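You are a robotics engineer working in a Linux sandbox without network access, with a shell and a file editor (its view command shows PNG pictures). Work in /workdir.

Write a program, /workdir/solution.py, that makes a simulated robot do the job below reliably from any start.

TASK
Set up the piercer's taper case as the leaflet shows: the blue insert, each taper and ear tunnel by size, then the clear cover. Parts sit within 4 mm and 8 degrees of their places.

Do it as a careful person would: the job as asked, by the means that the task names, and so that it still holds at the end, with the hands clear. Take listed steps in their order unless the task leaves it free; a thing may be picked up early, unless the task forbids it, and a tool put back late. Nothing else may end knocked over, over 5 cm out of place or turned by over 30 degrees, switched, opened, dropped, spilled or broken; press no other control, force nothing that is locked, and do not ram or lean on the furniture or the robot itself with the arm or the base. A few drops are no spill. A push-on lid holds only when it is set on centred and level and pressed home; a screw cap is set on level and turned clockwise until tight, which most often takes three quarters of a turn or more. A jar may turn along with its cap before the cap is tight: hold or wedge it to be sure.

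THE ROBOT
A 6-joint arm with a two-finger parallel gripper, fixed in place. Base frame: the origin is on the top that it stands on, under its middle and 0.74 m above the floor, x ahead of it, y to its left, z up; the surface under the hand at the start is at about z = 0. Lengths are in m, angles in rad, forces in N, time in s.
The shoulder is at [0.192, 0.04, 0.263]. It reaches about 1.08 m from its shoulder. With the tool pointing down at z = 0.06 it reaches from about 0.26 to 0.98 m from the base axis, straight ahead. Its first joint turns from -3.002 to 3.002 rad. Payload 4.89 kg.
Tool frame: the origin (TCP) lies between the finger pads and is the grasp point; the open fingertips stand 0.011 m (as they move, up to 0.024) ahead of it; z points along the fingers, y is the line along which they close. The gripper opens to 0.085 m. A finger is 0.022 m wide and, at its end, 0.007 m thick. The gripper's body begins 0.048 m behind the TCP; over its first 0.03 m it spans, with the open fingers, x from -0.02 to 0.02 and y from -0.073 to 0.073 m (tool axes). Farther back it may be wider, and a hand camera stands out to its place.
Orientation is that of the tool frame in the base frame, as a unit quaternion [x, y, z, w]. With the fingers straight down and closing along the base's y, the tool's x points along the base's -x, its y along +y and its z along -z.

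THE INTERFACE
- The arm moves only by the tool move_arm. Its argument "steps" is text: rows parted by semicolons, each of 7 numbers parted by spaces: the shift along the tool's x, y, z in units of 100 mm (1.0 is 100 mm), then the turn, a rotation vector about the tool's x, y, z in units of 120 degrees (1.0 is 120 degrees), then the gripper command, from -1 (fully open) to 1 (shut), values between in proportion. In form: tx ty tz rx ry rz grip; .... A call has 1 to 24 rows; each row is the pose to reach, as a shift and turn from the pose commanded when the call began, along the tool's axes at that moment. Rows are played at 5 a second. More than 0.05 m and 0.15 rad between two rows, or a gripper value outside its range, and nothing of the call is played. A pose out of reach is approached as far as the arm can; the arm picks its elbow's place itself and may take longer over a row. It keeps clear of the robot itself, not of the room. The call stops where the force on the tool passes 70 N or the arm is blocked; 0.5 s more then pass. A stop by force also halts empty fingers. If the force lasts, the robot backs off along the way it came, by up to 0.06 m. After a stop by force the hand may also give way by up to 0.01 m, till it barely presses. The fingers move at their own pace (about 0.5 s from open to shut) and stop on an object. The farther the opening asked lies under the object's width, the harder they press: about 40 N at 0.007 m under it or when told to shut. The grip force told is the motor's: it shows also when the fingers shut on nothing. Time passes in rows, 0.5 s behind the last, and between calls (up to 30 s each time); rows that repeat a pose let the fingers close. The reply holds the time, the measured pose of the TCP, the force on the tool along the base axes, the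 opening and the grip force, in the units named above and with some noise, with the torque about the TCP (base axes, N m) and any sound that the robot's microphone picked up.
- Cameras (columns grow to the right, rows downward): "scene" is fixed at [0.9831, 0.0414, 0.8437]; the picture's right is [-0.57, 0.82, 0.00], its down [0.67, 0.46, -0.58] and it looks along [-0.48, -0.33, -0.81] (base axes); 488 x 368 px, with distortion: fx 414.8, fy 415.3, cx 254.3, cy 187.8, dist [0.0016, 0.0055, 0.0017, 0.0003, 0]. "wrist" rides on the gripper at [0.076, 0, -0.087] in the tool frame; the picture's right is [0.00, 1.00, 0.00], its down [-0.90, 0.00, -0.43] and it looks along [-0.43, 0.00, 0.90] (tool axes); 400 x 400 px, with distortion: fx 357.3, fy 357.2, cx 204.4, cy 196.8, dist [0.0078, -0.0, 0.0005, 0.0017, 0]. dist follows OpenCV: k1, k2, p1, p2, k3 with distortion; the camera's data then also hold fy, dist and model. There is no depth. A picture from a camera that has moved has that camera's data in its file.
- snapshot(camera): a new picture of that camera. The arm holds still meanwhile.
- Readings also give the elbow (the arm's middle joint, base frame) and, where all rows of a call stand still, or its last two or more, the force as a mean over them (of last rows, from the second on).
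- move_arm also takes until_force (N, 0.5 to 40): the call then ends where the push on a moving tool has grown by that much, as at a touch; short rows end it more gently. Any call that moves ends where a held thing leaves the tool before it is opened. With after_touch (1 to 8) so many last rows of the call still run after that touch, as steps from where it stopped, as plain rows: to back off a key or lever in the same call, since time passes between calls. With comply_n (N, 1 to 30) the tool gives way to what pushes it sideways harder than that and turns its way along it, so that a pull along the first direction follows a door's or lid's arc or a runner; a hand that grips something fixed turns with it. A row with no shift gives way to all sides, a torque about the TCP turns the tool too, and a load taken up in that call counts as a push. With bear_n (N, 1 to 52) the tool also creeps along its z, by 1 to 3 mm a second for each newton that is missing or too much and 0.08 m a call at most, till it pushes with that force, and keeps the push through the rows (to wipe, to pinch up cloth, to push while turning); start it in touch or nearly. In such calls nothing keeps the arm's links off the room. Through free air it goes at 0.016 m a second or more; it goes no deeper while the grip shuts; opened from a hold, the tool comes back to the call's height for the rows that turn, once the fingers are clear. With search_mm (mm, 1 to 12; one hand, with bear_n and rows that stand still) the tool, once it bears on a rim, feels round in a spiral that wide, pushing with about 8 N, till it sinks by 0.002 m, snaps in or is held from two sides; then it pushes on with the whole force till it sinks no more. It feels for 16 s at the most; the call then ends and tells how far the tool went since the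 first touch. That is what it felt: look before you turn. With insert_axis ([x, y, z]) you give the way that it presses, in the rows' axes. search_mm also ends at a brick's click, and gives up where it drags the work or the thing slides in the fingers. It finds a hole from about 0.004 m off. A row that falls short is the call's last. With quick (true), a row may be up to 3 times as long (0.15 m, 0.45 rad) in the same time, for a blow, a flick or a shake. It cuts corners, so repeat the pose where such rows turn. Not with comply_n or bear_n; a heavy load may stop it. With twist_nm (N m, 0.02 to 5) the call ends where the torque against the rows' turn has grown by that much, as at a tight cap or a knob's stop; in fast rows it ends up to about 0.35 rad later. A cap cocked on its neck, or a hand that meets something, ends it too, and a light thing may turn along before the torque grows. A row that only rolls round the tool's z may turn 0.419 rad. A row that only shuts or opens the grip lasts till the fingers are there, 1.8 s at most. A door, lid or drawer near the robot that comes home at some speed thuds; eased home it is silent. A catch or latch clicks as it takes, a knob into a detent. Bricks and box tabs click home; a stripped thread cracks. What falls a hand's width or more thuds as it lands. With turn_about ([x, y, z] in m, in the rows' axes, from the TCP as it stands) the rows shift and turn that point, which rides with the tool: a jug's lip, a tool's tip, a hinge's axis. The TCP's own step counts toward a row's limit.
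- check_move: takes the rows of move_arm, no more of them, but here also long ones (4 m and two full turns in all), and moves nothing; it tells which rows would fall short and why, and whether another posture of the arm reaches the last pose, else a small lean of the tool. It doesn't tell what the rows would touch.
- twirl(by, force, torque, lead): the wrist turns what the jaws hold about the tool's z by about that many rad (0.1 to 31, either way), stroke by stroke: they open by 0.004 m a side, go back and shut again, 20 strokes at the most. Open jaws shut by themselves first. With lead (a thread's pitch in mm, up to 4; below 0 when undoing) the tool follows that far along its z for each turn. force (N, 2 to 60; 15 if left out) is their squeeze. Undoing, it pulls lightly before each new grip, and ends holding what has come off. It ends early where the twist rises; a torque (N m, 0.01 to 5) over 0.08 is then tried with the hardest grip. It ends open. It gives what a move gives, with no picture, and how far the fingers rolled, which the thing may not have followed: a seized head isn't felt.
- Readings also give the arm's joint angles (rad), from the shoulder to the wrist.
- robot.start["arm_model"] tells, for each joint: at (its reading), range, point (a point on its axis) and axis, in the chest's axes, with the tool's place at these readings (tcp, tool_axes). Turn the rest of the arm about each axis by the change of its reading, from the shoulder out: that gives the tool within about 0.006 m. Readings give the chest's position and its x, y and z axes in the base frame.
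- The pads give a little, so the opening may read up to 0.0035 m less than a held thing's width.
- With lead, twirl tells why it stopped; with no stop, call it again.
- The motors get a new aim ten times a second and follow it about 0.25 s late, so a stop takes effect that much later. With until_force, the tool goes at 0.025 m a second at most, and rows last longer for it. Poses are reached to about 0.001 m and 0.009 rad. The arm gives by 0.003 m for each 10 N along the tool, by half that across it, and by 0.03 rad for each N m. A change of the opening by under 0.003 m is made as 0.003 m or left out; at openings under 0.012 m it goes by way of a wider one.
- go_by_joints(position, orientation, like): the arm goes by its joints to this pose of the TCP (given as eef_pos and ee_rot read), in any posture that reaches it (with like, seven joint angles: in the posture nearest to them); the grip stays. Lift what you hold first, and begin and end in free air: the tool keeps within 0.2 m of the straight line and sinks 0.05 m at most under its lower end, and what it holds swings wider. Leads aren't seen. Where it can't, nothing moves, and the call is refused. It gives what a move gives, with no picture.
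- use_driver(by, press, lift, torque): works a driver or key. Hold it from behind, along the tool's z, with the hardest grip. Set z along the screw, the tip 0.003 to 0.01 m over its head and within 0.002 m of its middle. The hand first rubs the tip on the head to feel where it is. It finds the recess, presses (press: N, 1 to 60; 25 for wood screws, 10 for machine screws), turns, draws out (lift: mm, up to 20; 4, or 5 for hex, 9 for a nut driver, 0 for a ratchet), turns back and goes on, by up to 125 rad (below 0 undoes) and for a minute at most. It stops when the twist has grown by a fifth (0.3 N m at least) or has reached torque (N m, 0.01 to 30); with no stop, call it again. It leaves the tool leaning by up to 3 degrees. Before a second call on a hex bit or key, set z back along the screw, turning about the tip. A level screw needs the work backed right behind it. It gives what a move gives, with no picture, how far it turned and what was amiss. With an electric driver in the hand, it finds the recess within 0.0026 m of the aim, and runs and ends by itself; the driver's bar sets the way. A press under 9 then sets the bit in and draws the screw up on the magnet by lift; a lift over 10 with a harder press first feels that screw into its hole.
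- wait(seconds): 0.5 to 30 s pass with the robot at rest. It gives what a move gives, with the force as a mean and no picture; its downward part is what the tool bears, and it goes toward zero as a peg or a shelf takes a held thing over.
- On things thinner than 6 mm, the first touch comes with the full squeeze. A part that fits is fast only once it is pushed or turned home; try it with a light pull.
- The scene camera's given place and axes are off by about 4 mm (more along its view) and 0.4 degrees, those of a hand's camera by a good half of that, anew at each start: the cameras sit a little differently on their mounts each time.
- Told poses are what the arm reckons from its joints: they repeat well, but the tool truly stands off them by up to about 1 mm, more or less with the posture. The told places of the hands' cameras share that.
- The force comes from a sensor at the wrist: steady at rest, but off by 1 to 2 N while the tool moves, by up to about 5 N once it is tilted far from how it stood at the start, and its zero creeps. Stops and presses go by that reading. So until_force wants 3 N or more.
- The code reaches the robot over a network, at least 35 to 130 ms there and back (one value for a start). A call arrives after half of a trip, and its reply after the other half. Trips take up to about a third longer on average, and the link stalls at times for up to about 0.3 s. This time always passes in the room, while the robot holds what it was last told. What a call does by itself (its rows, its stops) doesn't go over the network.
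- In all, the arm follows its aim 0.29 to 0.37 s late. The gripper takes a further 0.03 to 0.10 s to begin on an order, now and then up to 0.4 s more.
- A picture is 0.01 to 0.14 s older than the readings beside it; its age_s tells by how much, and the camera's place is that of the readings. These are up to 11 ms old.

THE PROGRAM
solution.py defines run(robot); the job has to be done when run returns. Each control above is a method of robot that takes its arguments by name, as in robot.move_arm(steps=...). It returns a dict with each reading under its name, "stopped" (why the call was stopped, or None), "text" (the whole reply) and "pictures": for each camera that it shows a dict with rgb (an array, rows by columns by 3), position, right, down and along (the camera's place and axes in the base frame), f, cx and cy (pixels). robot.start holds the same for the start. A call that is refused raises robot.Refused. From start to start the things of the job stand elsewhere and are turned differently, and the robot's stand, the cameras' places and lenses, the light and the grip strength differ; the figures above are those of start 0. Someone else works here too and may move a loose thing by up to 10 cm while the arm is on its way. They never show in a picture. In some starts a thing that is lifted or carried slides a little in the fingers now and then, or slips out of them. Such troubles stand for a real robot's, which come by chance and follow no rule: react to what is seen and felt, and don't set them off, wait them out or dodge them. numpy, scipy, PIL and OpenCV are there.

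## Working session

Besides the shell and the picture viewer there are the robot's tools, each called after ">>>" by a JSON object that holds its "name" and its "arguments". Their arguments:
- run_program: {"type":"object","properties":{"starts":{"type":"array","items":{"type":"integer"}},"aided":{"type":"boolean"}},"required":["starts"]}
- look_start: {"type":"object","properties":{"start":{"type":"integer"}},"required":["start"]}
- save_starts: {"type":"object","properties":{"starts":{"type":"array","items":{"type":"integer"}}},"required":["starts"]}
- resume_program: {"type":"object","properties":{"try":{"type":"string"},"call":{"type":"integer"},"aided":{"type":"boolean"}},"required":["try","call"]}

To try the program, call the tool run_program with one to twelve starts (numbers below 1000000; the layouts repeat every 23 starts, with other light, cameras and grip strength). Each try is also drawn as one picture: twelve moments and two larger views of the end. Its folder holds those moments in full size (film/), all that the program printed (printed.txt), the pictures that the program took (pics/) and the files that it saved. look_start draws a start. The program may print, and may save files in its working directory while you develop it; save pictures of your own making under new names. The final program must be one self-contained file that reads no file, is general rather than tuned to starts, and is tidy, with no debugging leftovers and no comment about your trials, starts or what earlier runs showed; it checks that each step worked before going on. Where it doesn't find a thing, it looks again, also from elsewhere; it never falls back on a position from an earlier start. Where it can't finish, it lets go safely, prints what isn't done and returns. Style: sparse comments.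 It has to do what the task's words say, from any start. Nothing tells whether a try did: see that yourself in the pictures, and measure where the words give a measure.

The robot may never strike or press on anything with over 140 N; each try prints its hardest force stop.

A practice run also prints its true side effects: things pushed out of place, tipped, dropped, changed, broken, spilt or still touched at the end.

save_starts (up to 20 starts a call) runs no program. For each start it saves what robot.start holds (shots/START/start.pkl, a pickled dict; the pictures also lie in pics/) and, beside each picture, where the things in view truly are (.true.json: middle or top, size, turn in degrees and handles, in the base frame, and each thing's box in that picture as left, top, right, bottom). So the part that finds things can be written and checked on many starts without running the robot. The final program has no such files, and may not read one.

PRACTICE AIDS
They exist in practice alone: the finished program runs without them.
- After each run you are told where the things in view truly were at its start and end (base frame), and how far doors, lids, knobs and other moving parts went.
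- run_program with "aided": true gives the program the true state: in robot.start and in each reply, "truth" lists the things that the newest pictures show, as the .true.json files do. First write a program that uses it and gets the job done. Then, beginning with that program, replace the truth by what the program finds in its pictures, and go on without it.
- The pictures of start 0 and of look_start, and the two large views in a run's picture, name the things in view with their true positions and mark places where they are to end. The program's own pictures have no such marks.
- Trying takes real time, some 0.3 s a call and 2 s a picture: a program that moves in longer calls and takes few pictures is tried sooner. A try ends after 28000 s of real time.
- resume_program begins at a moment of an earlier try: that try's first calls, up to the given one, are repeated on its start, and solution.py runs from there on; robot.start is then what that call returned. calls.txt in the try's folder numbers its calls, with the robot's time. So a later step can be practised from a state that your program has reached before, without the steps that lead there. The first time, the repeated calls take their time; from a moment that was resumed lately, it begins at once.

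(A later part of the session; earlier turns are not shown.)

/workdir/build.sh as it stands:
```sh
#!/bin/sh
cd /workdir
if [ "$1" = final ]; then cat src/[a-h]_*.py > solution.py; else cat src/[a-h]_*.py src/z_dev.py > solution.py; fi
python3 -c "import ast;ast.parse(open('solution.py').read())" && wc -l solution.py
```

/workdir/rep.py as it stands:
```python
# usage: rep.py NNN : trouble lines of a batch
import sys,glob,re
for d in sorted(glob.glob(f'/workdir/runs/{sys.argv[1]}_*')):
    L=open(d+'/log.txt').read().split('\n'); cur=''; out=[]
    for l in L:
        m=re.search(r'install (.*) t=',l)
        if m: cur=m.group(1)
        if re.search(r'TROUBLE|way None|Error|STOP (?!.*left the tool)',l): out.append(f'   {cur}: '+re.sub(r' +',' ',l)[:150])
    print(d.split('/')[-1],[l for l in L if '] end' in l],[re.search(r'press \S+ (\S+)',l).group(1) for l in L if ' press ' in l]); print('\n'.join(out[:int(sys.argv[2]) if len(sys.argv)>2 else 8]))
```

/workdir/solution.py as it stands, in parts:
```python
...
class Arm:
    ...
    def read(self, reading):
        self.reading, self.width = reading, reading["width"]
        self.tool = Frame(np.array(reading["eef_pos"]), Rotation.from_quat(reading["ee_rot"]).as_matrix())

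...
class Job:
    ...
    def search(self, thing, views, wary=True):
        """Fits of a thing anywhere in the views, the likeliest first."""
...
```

>>> {"name": "run_program", "arguments": {"starts": [225,226,227,228,229,230,231,232,233,234,235,236], "aided": true}}

```text
start 225: the program ran to its end; ended at 1370 s after 738 calls; force stops 0; side effects: none; picture: runs/051_start225/film.png
truly, at the start (base frame, m): taper case middle [0.709, -0.142, 0.007], turned 1.0 degrees; taper insert middle [0.687, -0.3, 0.008], turned -176.0 degrees; taper middle [0.944, -0.213, 0.041], turned 179.0 degrees; ear tunnel middle [0.562, -0.201, 0.008], turned 158.0 degrees; taper middle [0.887, -0.27, 0.042], turned 179.0 degrees; ear tunnel middle [0.533, -0.272, 0.008], turned -163.0 degrees; taper middle [0.999, -0.272, 0.044], turned 179.0 degrees; ear tunnel middle [0.34, -0.066, 0.008], turned 20.0 degrees; taper middle [1.0, -0.214, 0.045], turned 179.0 degrees; ear tunnel middle [0.379, -0.197, 0.011], turned 19.0 degrees; taper middle [0.943, -0.271, 0.047], turned 179.0 degrees; ear tunnel middle [0.47, -0.199, 0.011], turned -171.0 degrees; taper middle [0.926, -0.112, 0.042], turned -3.0 degrees; ear tunnel middle [0.403, -0.146, 0.014], turned -121.0 degrees; case cover middle [0.421, -0.386, 0.058], turned -13.0 degrees; drip board middle [0.421, -0.138, 0.003], turned 178.0 degrees
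truly, at the end (base frame, m): taper case middle [0.706, -0.142, 0.007], turned 1.0 degrees; taper insert middle [0.706, -0.12, 0.012], turned 1.0 degrees; taper middle [0.619, -0.12, 0.039], turned 44.0 degrees; ear tunnel middle [0.619, -0.168, 0.012], turned -139.0 degrees; taper middle [0.65, -0.12, 0.04], turned -136.0 degrees; ear tunnel middle [0.651, -0.166, 0.012], turned -177.0 degrees; taper middle [0.685, -0.12, 0.042], turned -12.0 degrees; ear tunnel middle [0.685, -0.166, 0.012], turned -169.0 degrees; taper middle [0.72, -0.119, 0.043], turned -15.0 degrees; ear tunnel middle [0.719, -0.165, 0.012], turned -176.0 degrees; taper middle [0.756, -0.12, 0.045], turned -15.0 degrees; ear tunnel middle [0.756, -0.165, 0.012], turned 4.0 degrees; taper middle [0.793, -0.118, 0.046], turned 86.0 degrees; ear tunnel middle [0.793, -0.164, 0.012], turned -89.0 degrees; case cover middle [0.706, -0.141, 0.062], turned 1.0 degrees; drying rack middle [0.943, -0.242, 0.009], turned 179.0 degrees
The case is set up.

start 226: the program ran to its end; ended at 1156 s after 622 calls; force stops 0; side effects: none; picture: runs/051_start226/film.png
truly, at the start (base frame, m): taper case middle [0.648, -0.152, 0.007], turned -60.0 degrees; taper insert middle [0.621, -0.341, 0.008], turned -177.0 degrees; taper middle [0.883, -0.207, 0.041], turned 171.0 degrees; taper middle [0.819, -0.255, 0.042], turned 171.0 degrees; ear tunnel middle [0.501, -0.16, 0.008], turned -110.0 degrees; taper middle [0.929, -0.273, 0.044], turned 171.0 degrees; ear tunnel middle [0.385, -0.127, 0.008], turned -158.0 degrees; taper middle [0.938, -0.216, 0.045], turned 171.0 degrees; taper middle [0.874, -0.264, 0.047], turned 171.0 degrees; ear tunnel middle [0.504, -0.231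, 0.008], turned -107.0 degrees; taper middle [0.878, -0.134, 0.042], turned -74.0 degrees; ear tunnel middle [0.473, -0.106, 0.008], turned 64.0 degrees; case cover middle [0.349, -0.354, 0.058], turned 179.0 degrees; drip board middle [0.413, -0.229, 0.003], turned 179.0 degrees; drying rack middle [0.878, -0.235, 0.009], turned 171.0 degrees; leaflet middle [0.826, -0.491, 0.133], turned 178.0 degrees
truly, at the end (base frame, m): taper case middle [0.65, -0.152, 0.007], turned -60.0 degrees; taper insert middle [0.669, -0.141, 0.012], turned -60.0 degrees; taper middle [0.625, -0.065, 0.039], turned -100.0 degrees; ear tunnel middle [0.584, -0.088, 0.012], turned -72.0 degrees; taper middle [0.641, -0.093, 0.04], turned -99.0 degrees; ear tunnel middle [0.6, -0.115, 0.012], turned 26.0 degrees; taper middle [0.658, -0.122, 0.042], turned -98.0 degrees; ear tunnel middle [0.617, -0.145, 0.012], turned 148.0 degrees; taper middle [0.675, -0.153, 0.043], turned -99.0 degrees; ear tunnel middle [0.635, -0.175, 0.012], turned -180.0 degrees; taper middle [0.693, -0.184, 0.045], turned -98.0 degrees; ear tunnel middle [0.653, -0.206, 0.012], turned -110.0 degrees; taper middle [0.712, -0.217, 0.046], turned 16.0 degrees; ear tunnel middle [0.671, -0.238, 0.012], turned 99.0 degrees; case cover middle [0.65, -0.153, 0.062], turned 120.0 degrees; drying rack middle [0.878, -0.235, 0.009], turned 171.0 degrees
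The case is set up.

start 227: the program ran to its end; ended at 1609 s after 855 calls; force stops 0; side effects: none; picture: runs/051_start227/film.png
truly, at the start (base frame, m): taper case middle [0.497, -0.136, 0.007], turned -83.0 degrees; taper insert middle [0.493, -0.33, 0.008], turned 169.0 degrees; taper middle [0.802, -0.242, 0.041], turned 143.0 degrees; ear tunnel middle [0.198, -0.279, 0.014], turned -167.0 degrees; taper middle [0.722, -0.254, 0.042], turned 143.0 degrees; taper middle [0.812, -0.322, 0.044], turned 143.0 degrees; taper middle [0.847, -0.276, 0.045], turned 143.0 degrees; taper middle [0.767, -0.288, 0.047], turned 143.0 degrees; ear tunnel middle [0.304, -0.255, 0.014], turned -94.0 degrees; taper middle [0.6, -0.033, 0.042], turned 64.0 degrees; case cover middle [0.248, -0.42, 0.058], turned -179.0 degrees
truly, at the end (base frame, m): taper case middle [0.498, -0.138, 0.007], turned -83.0 degrees; taper insert middle [0.519, -0.135, 0.012], turned -83.0 degrees; taper middle [0.508, -0.047, 0.039], turned -135.0 degrees; ear tunnel middle [0.462, -0.054, 0.012], turned -175.0 degrees; taper middle [0.512, -0.08, 0.04], turned 61.0 degrees; ear tunnel middle [0.467, -0.086, 0.012], turned 16.0 degrees; taper middle [0.517, -0.113, 0.042], turned 60.0 degrees; ear tunnel middle [0.471, -0.12, 0.012], turned 163.0 degrees; taper middle [0.52, -0.147, 0.043], turned -119.0 degrees; ear tunnel middle [0.475, -0.153, 0.012], turned -2.0 degrees; taper middle [0.526, -0.183, 0.045], turned 59.0 degrees; ear tunnel middle [0.481, -0.19, 0.012], turned 102.0 degrees; taper middle [0.531, -0.221, 0.046], turned -29.0 degrees; ear tunnel middle [0.484, -0.226, 0.012], turned 161.0 degrees; case cover middle [0.497, -0.139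, 0.062], turned 97.0 degrees; leaflet middle [0.684, -0.494, 0.133], turned -176.0 degrees
Trying again, as the load slipped.
The case is set up.

start 228: the program ran to its end; ended at 1406 s after 758 calls; force stops 0; side effects: none; picture: runs/051_start228/film.png
truly, at the start (base frame, m): taper case middle [0.609, -0.231, 0.007], turned -179.0 degrees; taper insert middle [0.595, -0.347, 0.008], turned -5.0 degrees; taper middle [0.874, -0.278, 0.041], turned 144.0 degrees; ear tunnel middle [0.38, -0.254, 0.014], turned 51.0 degrees; taper middle [0.795, -0.292, 0.042], turned 144.0 degrees; ear tunnel middle [0.585, -0.009, 0.008], turned -115.0 degrees; taper middle [0.885, -0.358, 0.044], turned 144.0 degrees; taper middle [0.919, -0.312, 0.045], turned 144.0 degrees; ear tunnel middle [0.213, -0.254, 0.008], turned 110.0 degrees; taper middle [0.84, -0.325, 0.047], turned 144.0 degrees; ear tunnel middle [0.417, -0.271, 0.014], turned -1.0 degrees; taper middle [0.662, -0.024, 0.042], turned -75.0 degrees; ear tunnel middle [0.451, -0.055, 0.008], turned -163.0 degrees; case cover middle [0.32, -0.363, 0.058], turned -178.0 degrees
truly, at the end (base frame, m): taper case middle [0.61, -0.231, 0.007], turned -180.0 degrees; taper insert middle [0.611, -0.253, 0.012], turned -180.0 degrees; taper middle [0.698, -0.253, 0.039], turned -124.0 degrees; ear tunnel middle [0.698, -0.207, 0.012], turned 20.0 degrees; taper middle [0.666, -0.253, 0.04], turned -125.0 degrees; ear tunnel middle [0.666, -0.207, 0.012], turned -115.0 degrees; taper middle [0.632, -0.254, 0.042], turned -125.0 degrees; ear tunnel middle [0.632, -0.207, 0.012], turned -47.0 degrees; taper middle [0.597, -0.254, 0.043], turned 17.0 degrees; ear tunnel middle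 [0.597, -0.207, 0.012], turned 111.0 degrees; taper middle [0.561, -0.254, 0.045], turned -126.0 degrees; ear tunnel middle [0.561, -0.208, 0.012], turned -113.0 degrees; taper middle [0.524, -0.254, 0.046], turned 14.0 degrees; ear tunnel middle [0.524, -0.208, 0.012], turned -127.0 degrees; case cover middle [0.611, -0.232, 0.062], turned -180.0 degrees; drying rack middle [0.857, -0.302, 0.009], turned 144.0 degrees
Trying again, as the load slipped.
Trying again, as the load slipped.
The case is set up.

start 229: the program ran to its end; ended at 1426 s after 722 calls; force stops 0; side effects: none; picture: runs/051_start229/film.png
truly, at the start (base frame, m): taper case middle [0.684, -0.134, 0.007], turned 45.0 degrees; taper insert middle [0.691, -0.335, 0.008], turned 13.0 degrees; taper middle [0.923, -0.269, 0.041], turned -167.0 degrees; ear tunnel middle [0.46, -0.228, 0.014], turned 180.0 degrees; taper middle [0.882, -0.339, 0.042], turned -167.0 degrees; ear tunnel middle [0.499, -0.119, 0.008], turned -110.0 degrees; taper middle [0.991, -0.313, 0.044], turned -167.0 degrees; ear tunnel middle [0.412, -0.062, 0.008], turned 17.0 degrees; taper middle [0.977, -0.257, 0.045], turned -167.0 degrees; ear tunnel middle [0.386, -0.229, 0.014], turned -164.0 degrees; taper middle [0.936, -0.326, 0.047], turned -167.0 degrees; ear tunnel middle [0.514, -0.228, 0.014], turned 180.0 degrees; taper middle [0.864, -0.091, 0.042], turned 83.0 degrees; ear tunnel middle [0.513, -0.057, 0.008], turned 8.0 degrees; case cover middle [0.424, -0.335, 0.058], turned 178.0 degrees
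truly, at the end (base frame, m): taper case middle [0.683, -0.136, 0.007], turned 46.0 degrees; taper insert middle [0.668, -0.121, 0.012], turned 46.0 degrees; taper middle [0.606, -0.183, 0.039], turned 179.0 degrees; ear tunnel middle [0.638, -0.215, 0.012], turned 63.0 degrees; taper middle [0.629, -0.161, 0.04], turned -106.0 degrees; ear tunnel middle [0.661, -0.192, 0.012], turned -178.0 degrees; taper middle [0.652, -0.136, 0.042], turned 43.0 degrees; ear tunnel middle [0.684, -0.168, 0.012], turned 14.0 degrees; taper middle [0.677, -0.111, 0.043], turned 44.0 degrees; ear tunnel middle [0.708, -0.143, 0.012], turned 52.0 degrees; taper middle [0.702, -0.085, 0.045], turned 104.0 degrees; ear tunnel middle [0.734, -0.118, 0.012], turned 50.0 degrees; taper middle [0.728, -0.06, 0.046], turned 129.0 degrees; ear tunnel middle [0.76, -0.091, 0.012], turned 13.0 degrees; case cover middle [0.683, -0.137, 0.062], turned -134.0 degrees; drying rack middle [0.93, -0.298, 0.009], turned -167.0 degrees
The case is set up.

start 230: the program ran to its end; ended at 1338 s after 697 calls; force stops 0; side effects: none; picture: runs/051_start230/film.png
truly, at the start (base frame, m): taper case middle [0.568, -0.205, 0.007], turned 174.0 degrees; taper insert middle [0.554, -0.331, 0.008], turned 173.0 degrees; taper middle [0.826, -0.278, 0.041], turned 180.0 degrees; taper middle [0.77, -0.336, 0.042], turned 180.0 degrees; ear tunnel middle [0.391, -0.222, 0.014], turned 112.0 degrees; taper middle [0.882, -0.336, 0.044], turned 180.0 degrees; ear tunnel middle [0.256, -0.073, 0.008], turned -42.0 degrees; taper middle [0.882, -0.278, 0.045], turned 180.0 degrees; ear tunnel middle [0.253, -0.284, 0.011], turned -114.0 degrees; taper middle [0.826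, -0.336, 0.047], turned 180.0 degrees; ear tunnel middle [0.398, -0.136, 0.008], turned -43.0 degrees; taper middle [0.607, -0.085, 0.042], turned 74.0 degrees; ear tunnel middle [0.431, -0.056, 0.008], turned -114.0 degrees; case cover middle [0.27, -0.367, 0.058], turned 179.0 degrees; drip board middle [0.317, -0.226, 0.003], turned 177.0 degrees; leaflet middle [0.717, -0.505, 0.133], turned -178.0 degrees
truly, at the end (base frame, m): taper case middle [0.567, -0.205, 0.007], turned 174.0 degrees; taper insert middle [0.565, -0.228, 0.012], turned 174.0 degrees; taper middle [0.652, -0.237, 0.039], turned -51.0 degrees; ear tunnel middle [0.657, -0.19, 0.012], turned 171.0 degrees; taper middle [0.62, -0.233, 0.04], turned -51.0 degrees; ear tunnel middle [0.624, -0.187, 0.012], turned 78.0 degrees; taper middle [0.587, -0.229, 0.042], turned -51.0 degrees; ear tunnel middle [0.591, -0.183, 0.012], turned 27.0 degrees; taper middle [0.552, -0.226, 0.043], turned -95.0 degrees; ear tunnel middle [0.556, -0.18, 0.012], turned 44.0 degrees; taper middle [0.517, -0.222, 0.045], turned 84.0 degrees; ear tunnel middle [0.52, -0.176, 0.012], turned -23.0 degrees; taper middle [0.479, -0.218, 0.046], turned 159.0 degrees; ear tunnel middle [0.483, -0.173, 0.012], turned -93.0 degrees; case cover middle [0.568, -0.206, 0.062], turned 174.0 degrees; drying rack middle [0.826, -0.307, 0.009], turned 180.0 degrees
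The case is set up.

start 231: the program ran to its end; ended at 1452 s after 779 calls; force stops 0; side effects: none; picture: runs/051_start231/film.png
truly, at the start (base frame, m): taper case middle [0.609, -0.06, 0.007], turned 108.0 degrees; taper insert middle [0.621, -0.286, 0.008], turned -169.0 degrees; taper middle [0.812, -0.14, 0.041], turned -179.0 degrees; ear tunnel middle [0.341, -0.169, 0.014], turned -160.0 degrees; taper middle [0.758, -0.199, 0.042], turned -179.0 degrees; ear tunnel middle [0.419, -0.096, 0.007], turned 103.0 degrees; taper middle [0.869, -0.196, 0.044], turned -179.0 degrees; ear tunnel middle [0.282, -0.166, 0.014], turned 156.0 degrees; taper middle [0.868, -0.138, 0.045], turned -179.0 degrees; ear tunnel middle [0.313, -0.227, 0.009], turned -168.0 degrees; taper middle [0.814, -0.198, 0.047], turned -179.0 degrees; ear tunnel middle [0.422, -0.175, 0.011], turned -67.0 degrees; taper middle [0.742, -0.052, 0.042], turned -178.0 degrees; ear tunnel middle [0.417, 0.065, 0.008], turned 105.0 degrees; case cover middle [0.332, -0.328, 0.058], turned 166.0 degrees
truly, at the end (base frame, m): taper case middle [0.608, -0.058, 0.007], turned 108.0 degrees; taper insert middle [0.588, -0.065, 0.012], turned 108.0 degrees; taper middle [0.615, -0.148, 0.039], turned 65.0 degrees; ear tunnel middle [0.658, -0.134, 0.012], turned -158.0 degrees; taper middle [0.606, -0.117, 0.04], turned 95.0 degrees; ear tunnel middle [0.649, -0.103, 0.012], turned 158.0 degrees; taper middle [0.595, -0.085, 0.042], turned 64.0 degrees; ear tunnel middle [0.638, -0.071, 0.012], turned -110.0 degrees; taper middle [0.583, -0.053, 0.043], turned -86.0 degrees; ear tunnel middle [0.627, -0.039, 0.012], turned -53.0 degrees; taper middle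 [0.572, -0.018, 0.045], turned -85.0 degrees; ear tunnel middle [0.615, -0.004, 0.012], turned 19.0 degrees; taper middle [0.561, 0.018, 0.046], turned 95.0 degrees; ear tunnel middle [0.604, 0.031, 0.012], turned 143.0 degrees; case cover middle [0.608, -0.057, 0.062], turned 108.0 degrees; drying rack middle [0.813, -0.169, 0.009], turned -179.0 degrees
Trying again, as the 12 mm ear tunnel is no longer where it was.
The case is set up.

start 232: the program ran to its end; ended at 1271 s after 695 calls; force stops 0; side effects: none; picture: runs/051_start232/film.png
truly, at the start (base frame, m): taper case middle [0.692, -0.198, 0.007], turned -180.0 degrees; taper insert middle [0.721, -0.336, 0.008], turned 177.0 degrees; taper middle [0.935, -0.232, 0.041], turned -144.0 degrees; ear tunnel middle [0.439, -0.244, 0.014], turned 179.0 degrees; taper middle [0.925, -0.312, 0.042], turned -144.0 degrees; ear tunnel middle [0.494, -0.191, 0.014], turned 179.0 degrees; taper middle [1.015, -0.245, 0.044], turned -144.0 degrees; ear tunnel middle [0.435, -0.035, 0.008], turned 42.0 degrees; taper middle [0.98, -0.199, 0.045], turned -144.0 degrees; ear tunnel middle [0.378, -0.216, 0.014], turned -53.0 degrees; taper middle [0.97, -0.279, 0.047], turned -144.0 degrees; ear tunnel middle [0.493, -0.245, 0.014], turned 179.0 degrees; taper middle [0.896, -0.02, 0.042], turned -28.0 degrees; ear tunnel middle [0.575, -0.016, 0.008], turned 169.0 degrees; case cover middle [0.383, -0.376, 0.058], turned 160.0 degrees
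truly, at the end (base frame, m): taper case middle [0.688, -0.199, 0.007], turned -180.0 degrees; taper insert middle [0.689, -0.221, 0.012], turned -180.0 degrees; taper middle [0.777, -0.22, 0.039], turned 142.0 degrees; ear tunnel middle [0.776, -0.174, 0.012], turned -164.0 degrees; taper middle [0.745, -0.22, 0.04], turned 7.0 degrees; ear tunnel middle [0.744, -0.174, 0.012], turned 154.0 degrees; taper middle [0.711, -0.221, 0.042], turned -83.0 degrees; ear tunnel middle [0.71, -0.174, 0.012], turned 18.0 degrees; taper middle [0.676, -0.221, 0.043], turned -99.0 degrees; ear tunnel middle [0.676, -0.175, 0.012], turned -78.0 degrees; taper middle [0.64, -0.221, 0.045], turned -128.0 degrees; ear tunnel middle [0.639, -0.174, 0.012], turned 154.0 degrees; taper middle [0.603, -0.221, 0.046], turned 61.0 degrees; ear tunnel middle [0.603, -0.175, 0.012], turned -157.0 degrees; case cover middle [0.687, -0.199, 0.062], turned -180.0 degrees; drying rack middle [0.952, -0.255, 0.009], turned -144.0 degrees
Trying again, as the 10 mm ear tunnel is no longer where it was.
The case is set up.

start 233: the program ran to its end; ended at 1430 s after 750 calls; force stops 0; side effects: none; picture: runs/051_start233/film.png
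truly, at the start (base frame, m): taper case middle [0.705, -0.11, 0.007], turned 43.0 degrees; taper insert middle [0.723, -0.286, 0.008], turned -4.0 degrees; taper middle [0.96, -0.187, 0.041], turned 165.0 degrees; ear tunnel middle [0.409, -0.244, 0.014], turned 101.0 degrees; taper middle [0.891, -0.229, 0.042], turned 165.0 degrees; ear tunnel middle [0.529, -0.124, 0.008], turned 74.0 degrees; taper middle [0.999, -0.258, 0.044], turned 165.0 degrees; ear tunnel middle [0.463, 0.027, 0.008], turned -24.0 degrees; taper middle [1.014, -0.202, 0.045], turned 165.0 degrees; ear tunnel middle [0.322, -0.226, 0.008], turned -177.0 degrees; taper middle [0.945, -0.244, 0.047], turned 165.0 degrees; ear tunnel middle [0.498, -0.231, 0.014], turned -83.0 degrees; taper middle [0.896, -0.096, 0.042], turned -83.0 degrees; ear tunnel middle [0.419, -0.177, 0.014], turned 136.0 degrees; case cover middle [0.425, -0.39, 0.058], turned 162.0 degrees; twine reel middle [0.34, -0.56, 0.03], turned 130.0 degrees
truly, at the end (base frame, m): taper case middle [0.703, -0.112, 0.007], turned 43.0 degrees; taper insert middle [0.688, -0.097, 0.012], turned 43.0 degrees; taper middle [0.624, -0.156, 0.039], turned 74.0 degrees; ear tunnel middle [0.656, -0.189, 0.012], turned -64.0 degrees; taper middle [0.647, -0.135, 0.04], turned 75.0 degrees; ear tunnel middle [0.679, -0.168, 0.012], turned 13.0 degrees; taper middle [0.673, -0.112, 0.042], turned 29.0 degrees; ear tunnel middle [0.704, -0.144, 0.012], turned -96.0 degrees; taper middle [0.698, -0.088, 0.043], turned 14.0 degrees; ear tunnel middle [0.729, -0.121, 0.012], turned 124.0 degrees; taper middle [0.723, -0.063, 0.045], turned 74.0 degrees; ear tunnel middle [0.755, -0.096, 0.012], turned -98.0 degrees; taper middle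 [0.751, -0.038, 0.046], turned -38.0 degrees; ear tunnel middle [0.782, -0.07, 0.012], turned 121.0 degrees; case cover middle [0.703, -0.114, 0.062], turned -137.0 degrees; drying rack middle [0.952, -0.216, 0.009], turned 165.0 degrees
Trying again, as the 10 mm ear tunnel is no longer where it was.
The case is set up.

start 234: the program ran to its end; ended at 1339 s after 705 calls; force stops 0; side effects: none; picture: runs/051_start234/film.png
truly, at the start (base frame, m): taper case middle [0.695, -0.147, 0.007], turned 91.0 degrees; taper insert middle [0.717, -0.351, 0.008], turned -24.0 degrees; taper middle [0.936, -0.112, 0.041], turned -156.0 degrees; ear tunnel middle [0.446, -0.303, 0.008], turned -1.0 degrees; taper middle [0.908, -0.188, 0.042], turned -156.0 degrees; ear tunnel middle [0.517, -0.188, 0.014], turned 81.0 degrees; taper middle [1.011, -0.142, 0.044], turned -156.0 degrees; ear tunnel middle [0.416, -0.096, 0.014], turned 112.0 degrees; taper middle [0.987, -0.089, 0.045], turned -156.0 degrees; ear tunnel middle [0.351, -0.292, 0.008], turned 68.0 degrees; taper middle [0.959, -0.165, 0.047], turned -156.0 degrees; ear tunnel middle [0.517, -0.312, 0.008], turned -42.0 degrees; taper middle [0.885, -0.135, 0.048], turned -156.0 degrees; ear tunnel middle [0.467, -0.128, 0.014], turned -18.0 degrees; case cover middle [0.426, -0.406, 0.058], turned 0.0 degrees; twine reel middle [0.34, -0.56, 0.03], turned 130.0 degrees
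truly, at the end (base frame, m): taper case middle [0.695, -0.149, 0.007], turned 91.0 degrees; taper insert middle [0.674, -0.15, 0.012], turned 91.0 degrees; taper middle [0.675, -0.238, 0.039], turned 130.0 degrees; ear tunnel middle [0.72, -0.236, 0.012], turned -106.0 degrees; taper middle [0.675, -0.205, 0.04], turned -125.0 degrees; ear tunnel middle [0.72, -0.204, 0.012], turned 105.0 degrees; taper middle [0.673, -0.172, 0.042], turned 84.0 degrees; ear tunnel middle [0.719, -0.17, 0.012], turned 59.0 degrees; taper middle [0.673, -0.136, 0.043], turned 115.0 degrees; ear tunnel middle [0.719, -0.136, 0.012], turned 37.0 degrees; taper middle [0.673, -0.101, 0.045], turned -65.0 degrees; ear tunnel middle [0.718, -0.1, 0.012], turned -115.0 degrees; taper middle [0.672, -0.064, 0.046], turned -65.0 degrees; ear tunnel middle [0.717, -0.063, 0.012], turned -18.0 degrees; case cover middle [0.694, -0.15, 0.062], turned -89.0 degrees; leaflet middle [0.797, -0.534, 0.133], turned -178.0 degrees
Trying again, as the 14 mm ear tunnel is no longer where it was.
The case is set up.

start 235: the program ran to its end; ended at 1466 s after 756 calls; force stops 0; side effects: none; picture: runs/051_start235/film.png
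truly, at the start (base frame, m): taper case middle [0.604, -0.132, 0.007], turned 139.0 degrees; taper insert middle [0.603, -0.327, 0.008], turned 178.0 degrees; taper middle [0.851, -0.229, 0.041], turned -172.0 degrees; ear tunnel middle [0.311, -0.252, 0.014], turned 28.0 degrees; taper middle [0.803, -0.294, 0.042], turned -172.0 degrees; ear tunnel middle [0.441, -0.134, 0.008], turned 66.0 degrees; taper middle [0.914, -0.279, 0.044], turned -172.0 degrees; ear tunnel middle [0.309, -0.049, 0.008], turned -150.0 degrees; taper middle [0.906, -0.222, 0.045], turned -172.0 degrees; ear tunnel middle [0.235, -0.254, 0.009], turned -97.0 degrees; taper middle [0.858, -0.287, 0.047], turned -172.0 degrees; ear tunnel middle [0.422, -0.248, 0.011], turned -98.0 degrees; taper middle [0.824, -0.084, 0.042], turned 50.0 degrees; ear tunnel middle [0.365, -0.135, 0.008], turned 180.0 degrees; case cover middle [0.326, -0.379, 0.058], turned 11.0 degrees; drip board middle [0.334, -0.224, 0.003], turned 179.0 degrees
truly, at the end (base frame, m): taper case middle [0.603, -0.132, 0.007], turned 139.0 degrees; taper insert middle [0.589, -0.149, 0.012], turned 139.0 degrees; taper middle [0.656, -0.206, 0.039], turned 102.0 degrees; ear tunnel middle [0.686, -0.171, 0.012], turned -148.0 degrees; taper middle [0.631, -0.185, 0.04], turned 102.0 degrees; ear tunnel middle [0.662, -0.151, 0.012], turned 96.0 degrees; taper middle [0.605, -0.163, 0.042], turned -93.0 degrees; ear tunnel middle [0.636, -0.128, 0.012], turned -96.0 degrees; taper middle [0.578, -0.141, 0.043], turned -76.0 degrees; ear tunnel middle [0.61, -0.106, 0.012], turned 86.0 degrees; taper middle [0.552, -0.117, 0.045], turned -78.0 degrees; ear tunnel middle [0.582, -0.082, 0.012], turned 133.0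 degrees; taper middle [0.524, -0.092, 0.046], turned 144.0 degrees; ear tunnel middle [0.554, -0.058, 0.012], turned -140.0 degrees; case cover middle [0.604, -0.133, 0.062], turned -41.0 degrees; drying rack middle [0.854, -0.258, 0.009], turned -173.0 degrees
The case is set up.

start 236: the program ran to its end; ended at 1326 s after 715 calls; force stops 0; side effects: none; picture: runs/051_start236/film.png
truly, at the start (base frame, m): taper case middle [0.6, -0.157, 0.007], turned 180.0 degrees; taper insert middle [0.613, -0.279, 0.008], turned -164.0 degrees; taper middle [0.887, -0.202, 0.041], turned 163.0 degrees; ear tunnel middle [0.334, -0.169, 0.014], turned 121.0 degrees; taper middle [0.816, -0.241, 0.042], turned 163.0 degrees; ear tunnel middle [0.509, -0.032, 0.008], turned -129.0 degrees; taper middle [0.923, -0.274, 0.044], turned 163.0 degrees; ear tunnel middle [0.193, -0.171, 0.008], turned 60.0 degrees; taper middle [0.94, -0.219, 0.045], turned 163.0 degrees; ear tunnel middle [0.299, -0.184, 0.014], turned -142.0 degrees; taper middle [0.869, -0.257, 0.047], turned 163.0 degrees; ear tunnel middle [0.409, -0.191, 0.012], turned -4.0 degrees; taper middle [0.771, 0.019, 0.042], turned -79.0 degrees; ear tunnel middle [0.374, -0.103, 0.014], turned -62.0 degrees; case cover middle [0.278, -0.35, 0.058], turned -5.0 degrees; drip board middle [0.354, -0.133, 0.003], turned -180.0 degrees
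truly, at the end (base frame, m): taper case middle [0.596, -0.157, 0.007], turned 180.0 degrees; taper insert middle [0.597, -0.179, 0.012], turned 180.0 degrees; taper middle [0.684, -0.179, 0.039], turned -138.0 degrees; ear tunnel middle [0.685, -0.134, 0.012], turned -180.0 degrees; taper middle [0.653, -0.179, 0.04], turned -137.0 degrees; ear tunnel middle [0.653, -0.133, 0.012], turned -153.0 degrees; taper middle [0.618, -0.178, 0.042], turned -137.0 degrees; ear tunnel middle [0.619, -0.133, 0.012], turned -144.0 degrees; taper middle [0.583, -0.178, 0.043], turned -107.0 degrees; ear tunnel middle [0.584, -0.133, 0.012], turned -142.0 degrees; taper middle [0.548, -0.179, 0.045], turned 73.0 degrees; ear tunnel middle [0.548, -0.133, 0.012], turned 170.0 degrees; taper middle [0.51, -0.178, 0.046], turned 11.0 degrees; ear tunnel middle [0.511, -0.132, 0.012], turned -14.0 degrees; case cover middle [0.595, -0.157, 0.062], turned 0.0 degrees; drying rack middle [0.878, -0.23, 0.009], turned 163.0 degrees
Trying again, as something is in the way.
The case is set up.
```

```bash
cd /workdir && python3 rep.py 051; grep -n -B14 -A8 "TROUBLE" runs/051_start236/log.txt | cut -c1-200; grep -c SOUND runs/051_*/log.txt
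```

```text
051_start225 ['[738] end 1369.8 cpu=94'] ['-0.2', '-0.6', '0.0']

051_start226 ['[622] end 1156.2 cpu=89'] ['0.3', '-0.1', '-0.1']

051_start227 ['[855] end 1608.8 cpu=98'] ['-0.2', '-0.1', '0.0']
   18 mm ear tunnel: [593] TROUBLE in place : the load slipped w 0.0 at [ 444.6 -202.1 60. ]
051_start228 ['[758] end 1405.9 cpu=89'] ['0.6', '-0.3', '1.8']
   16 mm taper: [248] TROUBLE in place : the load slipped w 15.1 at [ 919.6 -310. 77.4]
   18 mm ear tunnel: [574] TROUBLE in place : the load slipped w 0.0 at [ 440.5 -230.3 60.4]
051_start229 ['[722] end 1426.3 cpu=92'] ['0.9', '0.1', '-0.1']

051_start230 ['[697] end 1337.7 cpu=86'] ['-0.0', '-0.7', '-0.2']

051_start231 ['[779] end 1451.9 cpu=104'] ['0.1', '0.0', '-0.1']
   12 mm ear tunnel: [404] TROUBLE in pick : the 12 mm ear tunnel is no longer where it was w 26.3 at [425.7 -94.9 61.5]
051_start232 ['[695] end 1271.4 cpu=81'] ['0.9', '0.4', '0.2']
   10 mm ear tunnel: [378] TROUBLE in pick : the 10 mm ear tunnel is no longer where it was w 24.8 at [ 439.7 -244.8 66.7]
051_start233 ['[750] end 1429.8 cpu=91'] ['0.1', '-0.1', '-0.1']
   10 mm ear tunnel: [362] TROUBLE in pick : the 10 mm ear tunnel is no longer where it was w 24.4 at [ 408.8 -243.4 66.8]
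051_start234 ['[705] end 1339.0 cpu=85'] ['-0.1', '-0.5', '-0.0']
   14 mm ear tunnel: [443] TROUBLE in pick : the 14 mm ear tunnel is no longer where it was w 28.9 at [417. -95.7 67. ]
051_start235 ['[756] end 1465.5 cpu=97'] ['1.0', '-0.0', '-0.3']

051_start236 ['[715] end 1326.2 cpu=86'] ['-0.0', '0.2', '-0.3']
   14 mm ear tunnel: [453] STOP None | ["out of reach, approached as far as the arm can: row 17 (row 17: the arm would meet the robot's body; short by 0.006 m and 0.0 rad)
   14 mm ear tunnel: [453] TROUBLE in pick : something is in the way w 28.5 at [ 194.3 -175.5 78.8]
224-[432]   track case True q 0.75 (598.6,-157.3,7.0) yaw 180.0 tilt 0.0 err [ 0.6 -0.3 -0. ] true yaw 180.0 tilt 0
225-[434]   feel 4 off [ 0.1 -0.1 -0.2] mrad [ 0.6 -1.5 -4.8] F [-0.2, -1.2, 1.1] T [0.2, -0.03, 0.03]
226-[435]   opening 20.7 -> 20.8 0.0
227-[436]   released
228-[442]  track case True q 0.77 (598.6,-157.5,7.0) yaw 179.9 tilt 0.0 err [ 0.6 -0.5 -0. ] true yaw 180.0 tilt 0
229-[442]  seated 12 mm ear tunnel True q 0.68 (654.8,-133.6,12.2) tilt 0 err [-0.2 -0.6  0.2] true tilt 0 off [-0.2  0.1  0.2]
230-[442] install 14 mm ear tunnel t=825.5 cpu=65
231-[449]   settle 14 mm ear tunnel q 0.70 (192.4,-171.1,8.0) tilt 0 err [-0.6 -0.1  0. ] true tilt 0
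232-[449]  located 14 mm ear tunnel (192.4,-171.1,8.0) tilt 0 err [-0.6 -0.1  0. ] true tilt 0
233-[451]  track cover True q 0.55 (278.1,-350.2,58.0) yaw 174.8 tilt 0.0 err [ 0.1 -0.2 -0. ] true yaw -5.0 tilt 0
234-[451]  pick 14 mm ear tunnel t=848.0 cpu=65
235-[451]   chose (193.6,-175.4,27.7) yaw -75 lean -20 gap 10.5
236-[453]   STOP None | ["out of reach, approached as far as the arm can: row 17 (row 17: the arm would meet the robot's body; short by 0.006 m and 0.0 rad)"] F [0.1, -1.0, 1.0] T [0.11, 0.0, 0.01]
237-[453]   feel 6 off [ 0.7 -0.1 17.8] mrad [ 1.3 -5.  -4.3] F [0.1, -1.0, 1.0] T [0.11, 0.0, 0.01]
238:[453]   TROUBLE in pick : something is in the way w 28.5 at [ 194.3 -175.5   78.8]
239-[453] install 14 mm ear tunnel t=855.4 cpu=66
240-[463]   settle 14 mm ear tunnel q 0.72 (192.9,-171.4,8.0) tilt 0 err [-0.1 -0.4  0. ] true tilt 0
241-[463]  located 14 mm ear tunnel (192.9,-171.4,8.0) tilt 0 err [-0.1 -0.4  0. ] true tilt 0
242-[465]  track cover True q 0.56 (278.1,-350.0,58.0) yaw 174.9 tilt 0.0 err [ 0.1  0.  -0. ] true yaw -5.0 tilt 0
243-[465]  pick 14 mm ear tunnel t=887.5 cpu=66
244-[465]   chose (196.0,-174.6,27.7) yaw -225 lean 20 gap 9.2
245-[468]   track 14 mm ear tunnel True q 0.37 (192.4,-170.7,8.0) tilt 0 err [-0.6  0.3  0. ] true tilt 0
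246-[471]   opening 0.0 -> 16.6 36.3
runs/051_start225/log.txt:0
runs/051_start226/log.txt:0
runs/051_start227/log.txt:0
runs/051_start228/log.txt:0
runs/051_start229/log.txt:0
runs/051_start230/log.txt:0
runs/051_start231/log.txt:0
runs/051_start232/log.txt:0
runs/051_start233/log.txt:0
runs/051_start234/log.txt:0
runs/051_start235/log.txt:0
runs/051_start236/log.txt:0
```

```bash
cd /workdir && ./build.sh final && python3 - <<'E'
import ast,re,builtins
s=open('solution.py').read(); t=ast.parse(s)
names=set()
for n in ast.walk(t):
    if isinstance(n,(ast.FunctionDef,ast.ClassDef)): names.add(n.name)
    elif isinstance(n,ast.Name) and isinstance(n.ctx,ast.Store): names.add(n.id)
    elif isinstance(n,ast.Attribute) and isinstance(n.ctx,ast.Store): names.add(n.attr)
    elif isinstance(n,ast.arg): names.add(n.arg)
    elif isinstance(n,ast.alias): names.add(n.asname or n.name)
print('once only:',[n for n in names if len(re.findall(r'\b'+n+r'\b',s))<2])
print('undefined:',{n.id for n in ast.walk(t) if isinstance(n,ast.Name) and n.id not in names and not hasattr(builtins,n.id)})
print(max(map(len,s.split('\n'))), [l for l in s.split('\n') if re.search(r'truth|open\(|pickle|print\(|start \d',l)])
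print([l.strip() for l in s.split('\n') if '#' in l])
E
grep -n -B3 -A1 "^# ---" solution.py | head -60
```

```text
1671 solution.py
once only: ['__matmul__', '__call__', 'run']
undefined: {'refusal', 'trouble'}
120 ['                print(f"Trying again, as {trouble}.")', '            print(f"Stopped: {trouble}.")', '    print("Not in place: " + ", ".join(wanting) if wanting else "The case is set up.")']
['back = np.linalg.inv(self.R)  # the transpose would let rounding errors grow from one product to the next', '# ---------------------------------------------------------------- the arm', 'GIVE = 0.37 * MM  # how far the tool falls short of its aim for each newton', "# The first three joints keep the arm off the robot's body within these ranges.", '# ---------------------------------------------------------------- pictures', '# ---------------------------------------------------------------- the things', "# Edges: the thing's tint ends, anything changes, it is darker inside, a dark line, a bright line.", 'ringed = self.steel or np.linalg.norm(eye) < 0.35  # from afar the rings blur, and colour tells more', '# ---------------------------------------------------------------- fitting a shape to pictures', '# ---------------------------------------------------------------- finding things', '# The rings also fit one ring along, or end for end.', '# ---------------------------------------------------------------- planning', '# ---------------------------------------------------------------- the job', "# From roomy to cramped: the jaws' extra opening, the least gap round the hand, and whether a shallow grip will do.", '# How far the leading corner is outward and above the rim, and how much higher the block is across and along from it.', '# ------------------------------------------------------------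 getting about', '# ------------------------------------------------------------ looking', '# ------------------------------------------------------------ finding', 'if thing is self.tapers[-1] and thing.frame is not None:  # among other things, steel shows only close up', '# ------------------------------------------------------------ handling']
82-        return Pose(*(a + share * (b - a) for a, b in zip(self, other)))
83-
84-
85:# ---------------------------------------------------------------- the arm
86-
--
246-        self.hold = self.width
247-
248-
249:# ---------------------------------------------------------------- pictures
250-
--
370-COLOURS = [Tint(hue, 0.4, True) for hue in (274, 213, 144, 43, 337)] + [WARM]
371-
372-
373:# ---------------------------------------------------------------- the things
374-
--
648-        return self.visible(join(parts), eye)
649-
650-
651:# ---------------------------------------------------------------- fitting a shape to pictures
652-
--
771-    return fit, mount
772-
773-
774:# ---------------------------------------------------------------- finding things
775-
--
893-    return best_of(refine(shape, fit.frame @ twin, views, FREE) for fit in ranked(fits)[:2] for twin in twins)
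894-
895-
896:# ---------------------------------------------------------------- planning
897-
--
1103-                yield cost + far + 0.1 * abs(winding(pose)), pose
1104-
1105-
1106:# ---------------------------------------------------------------- the job
1107-
```

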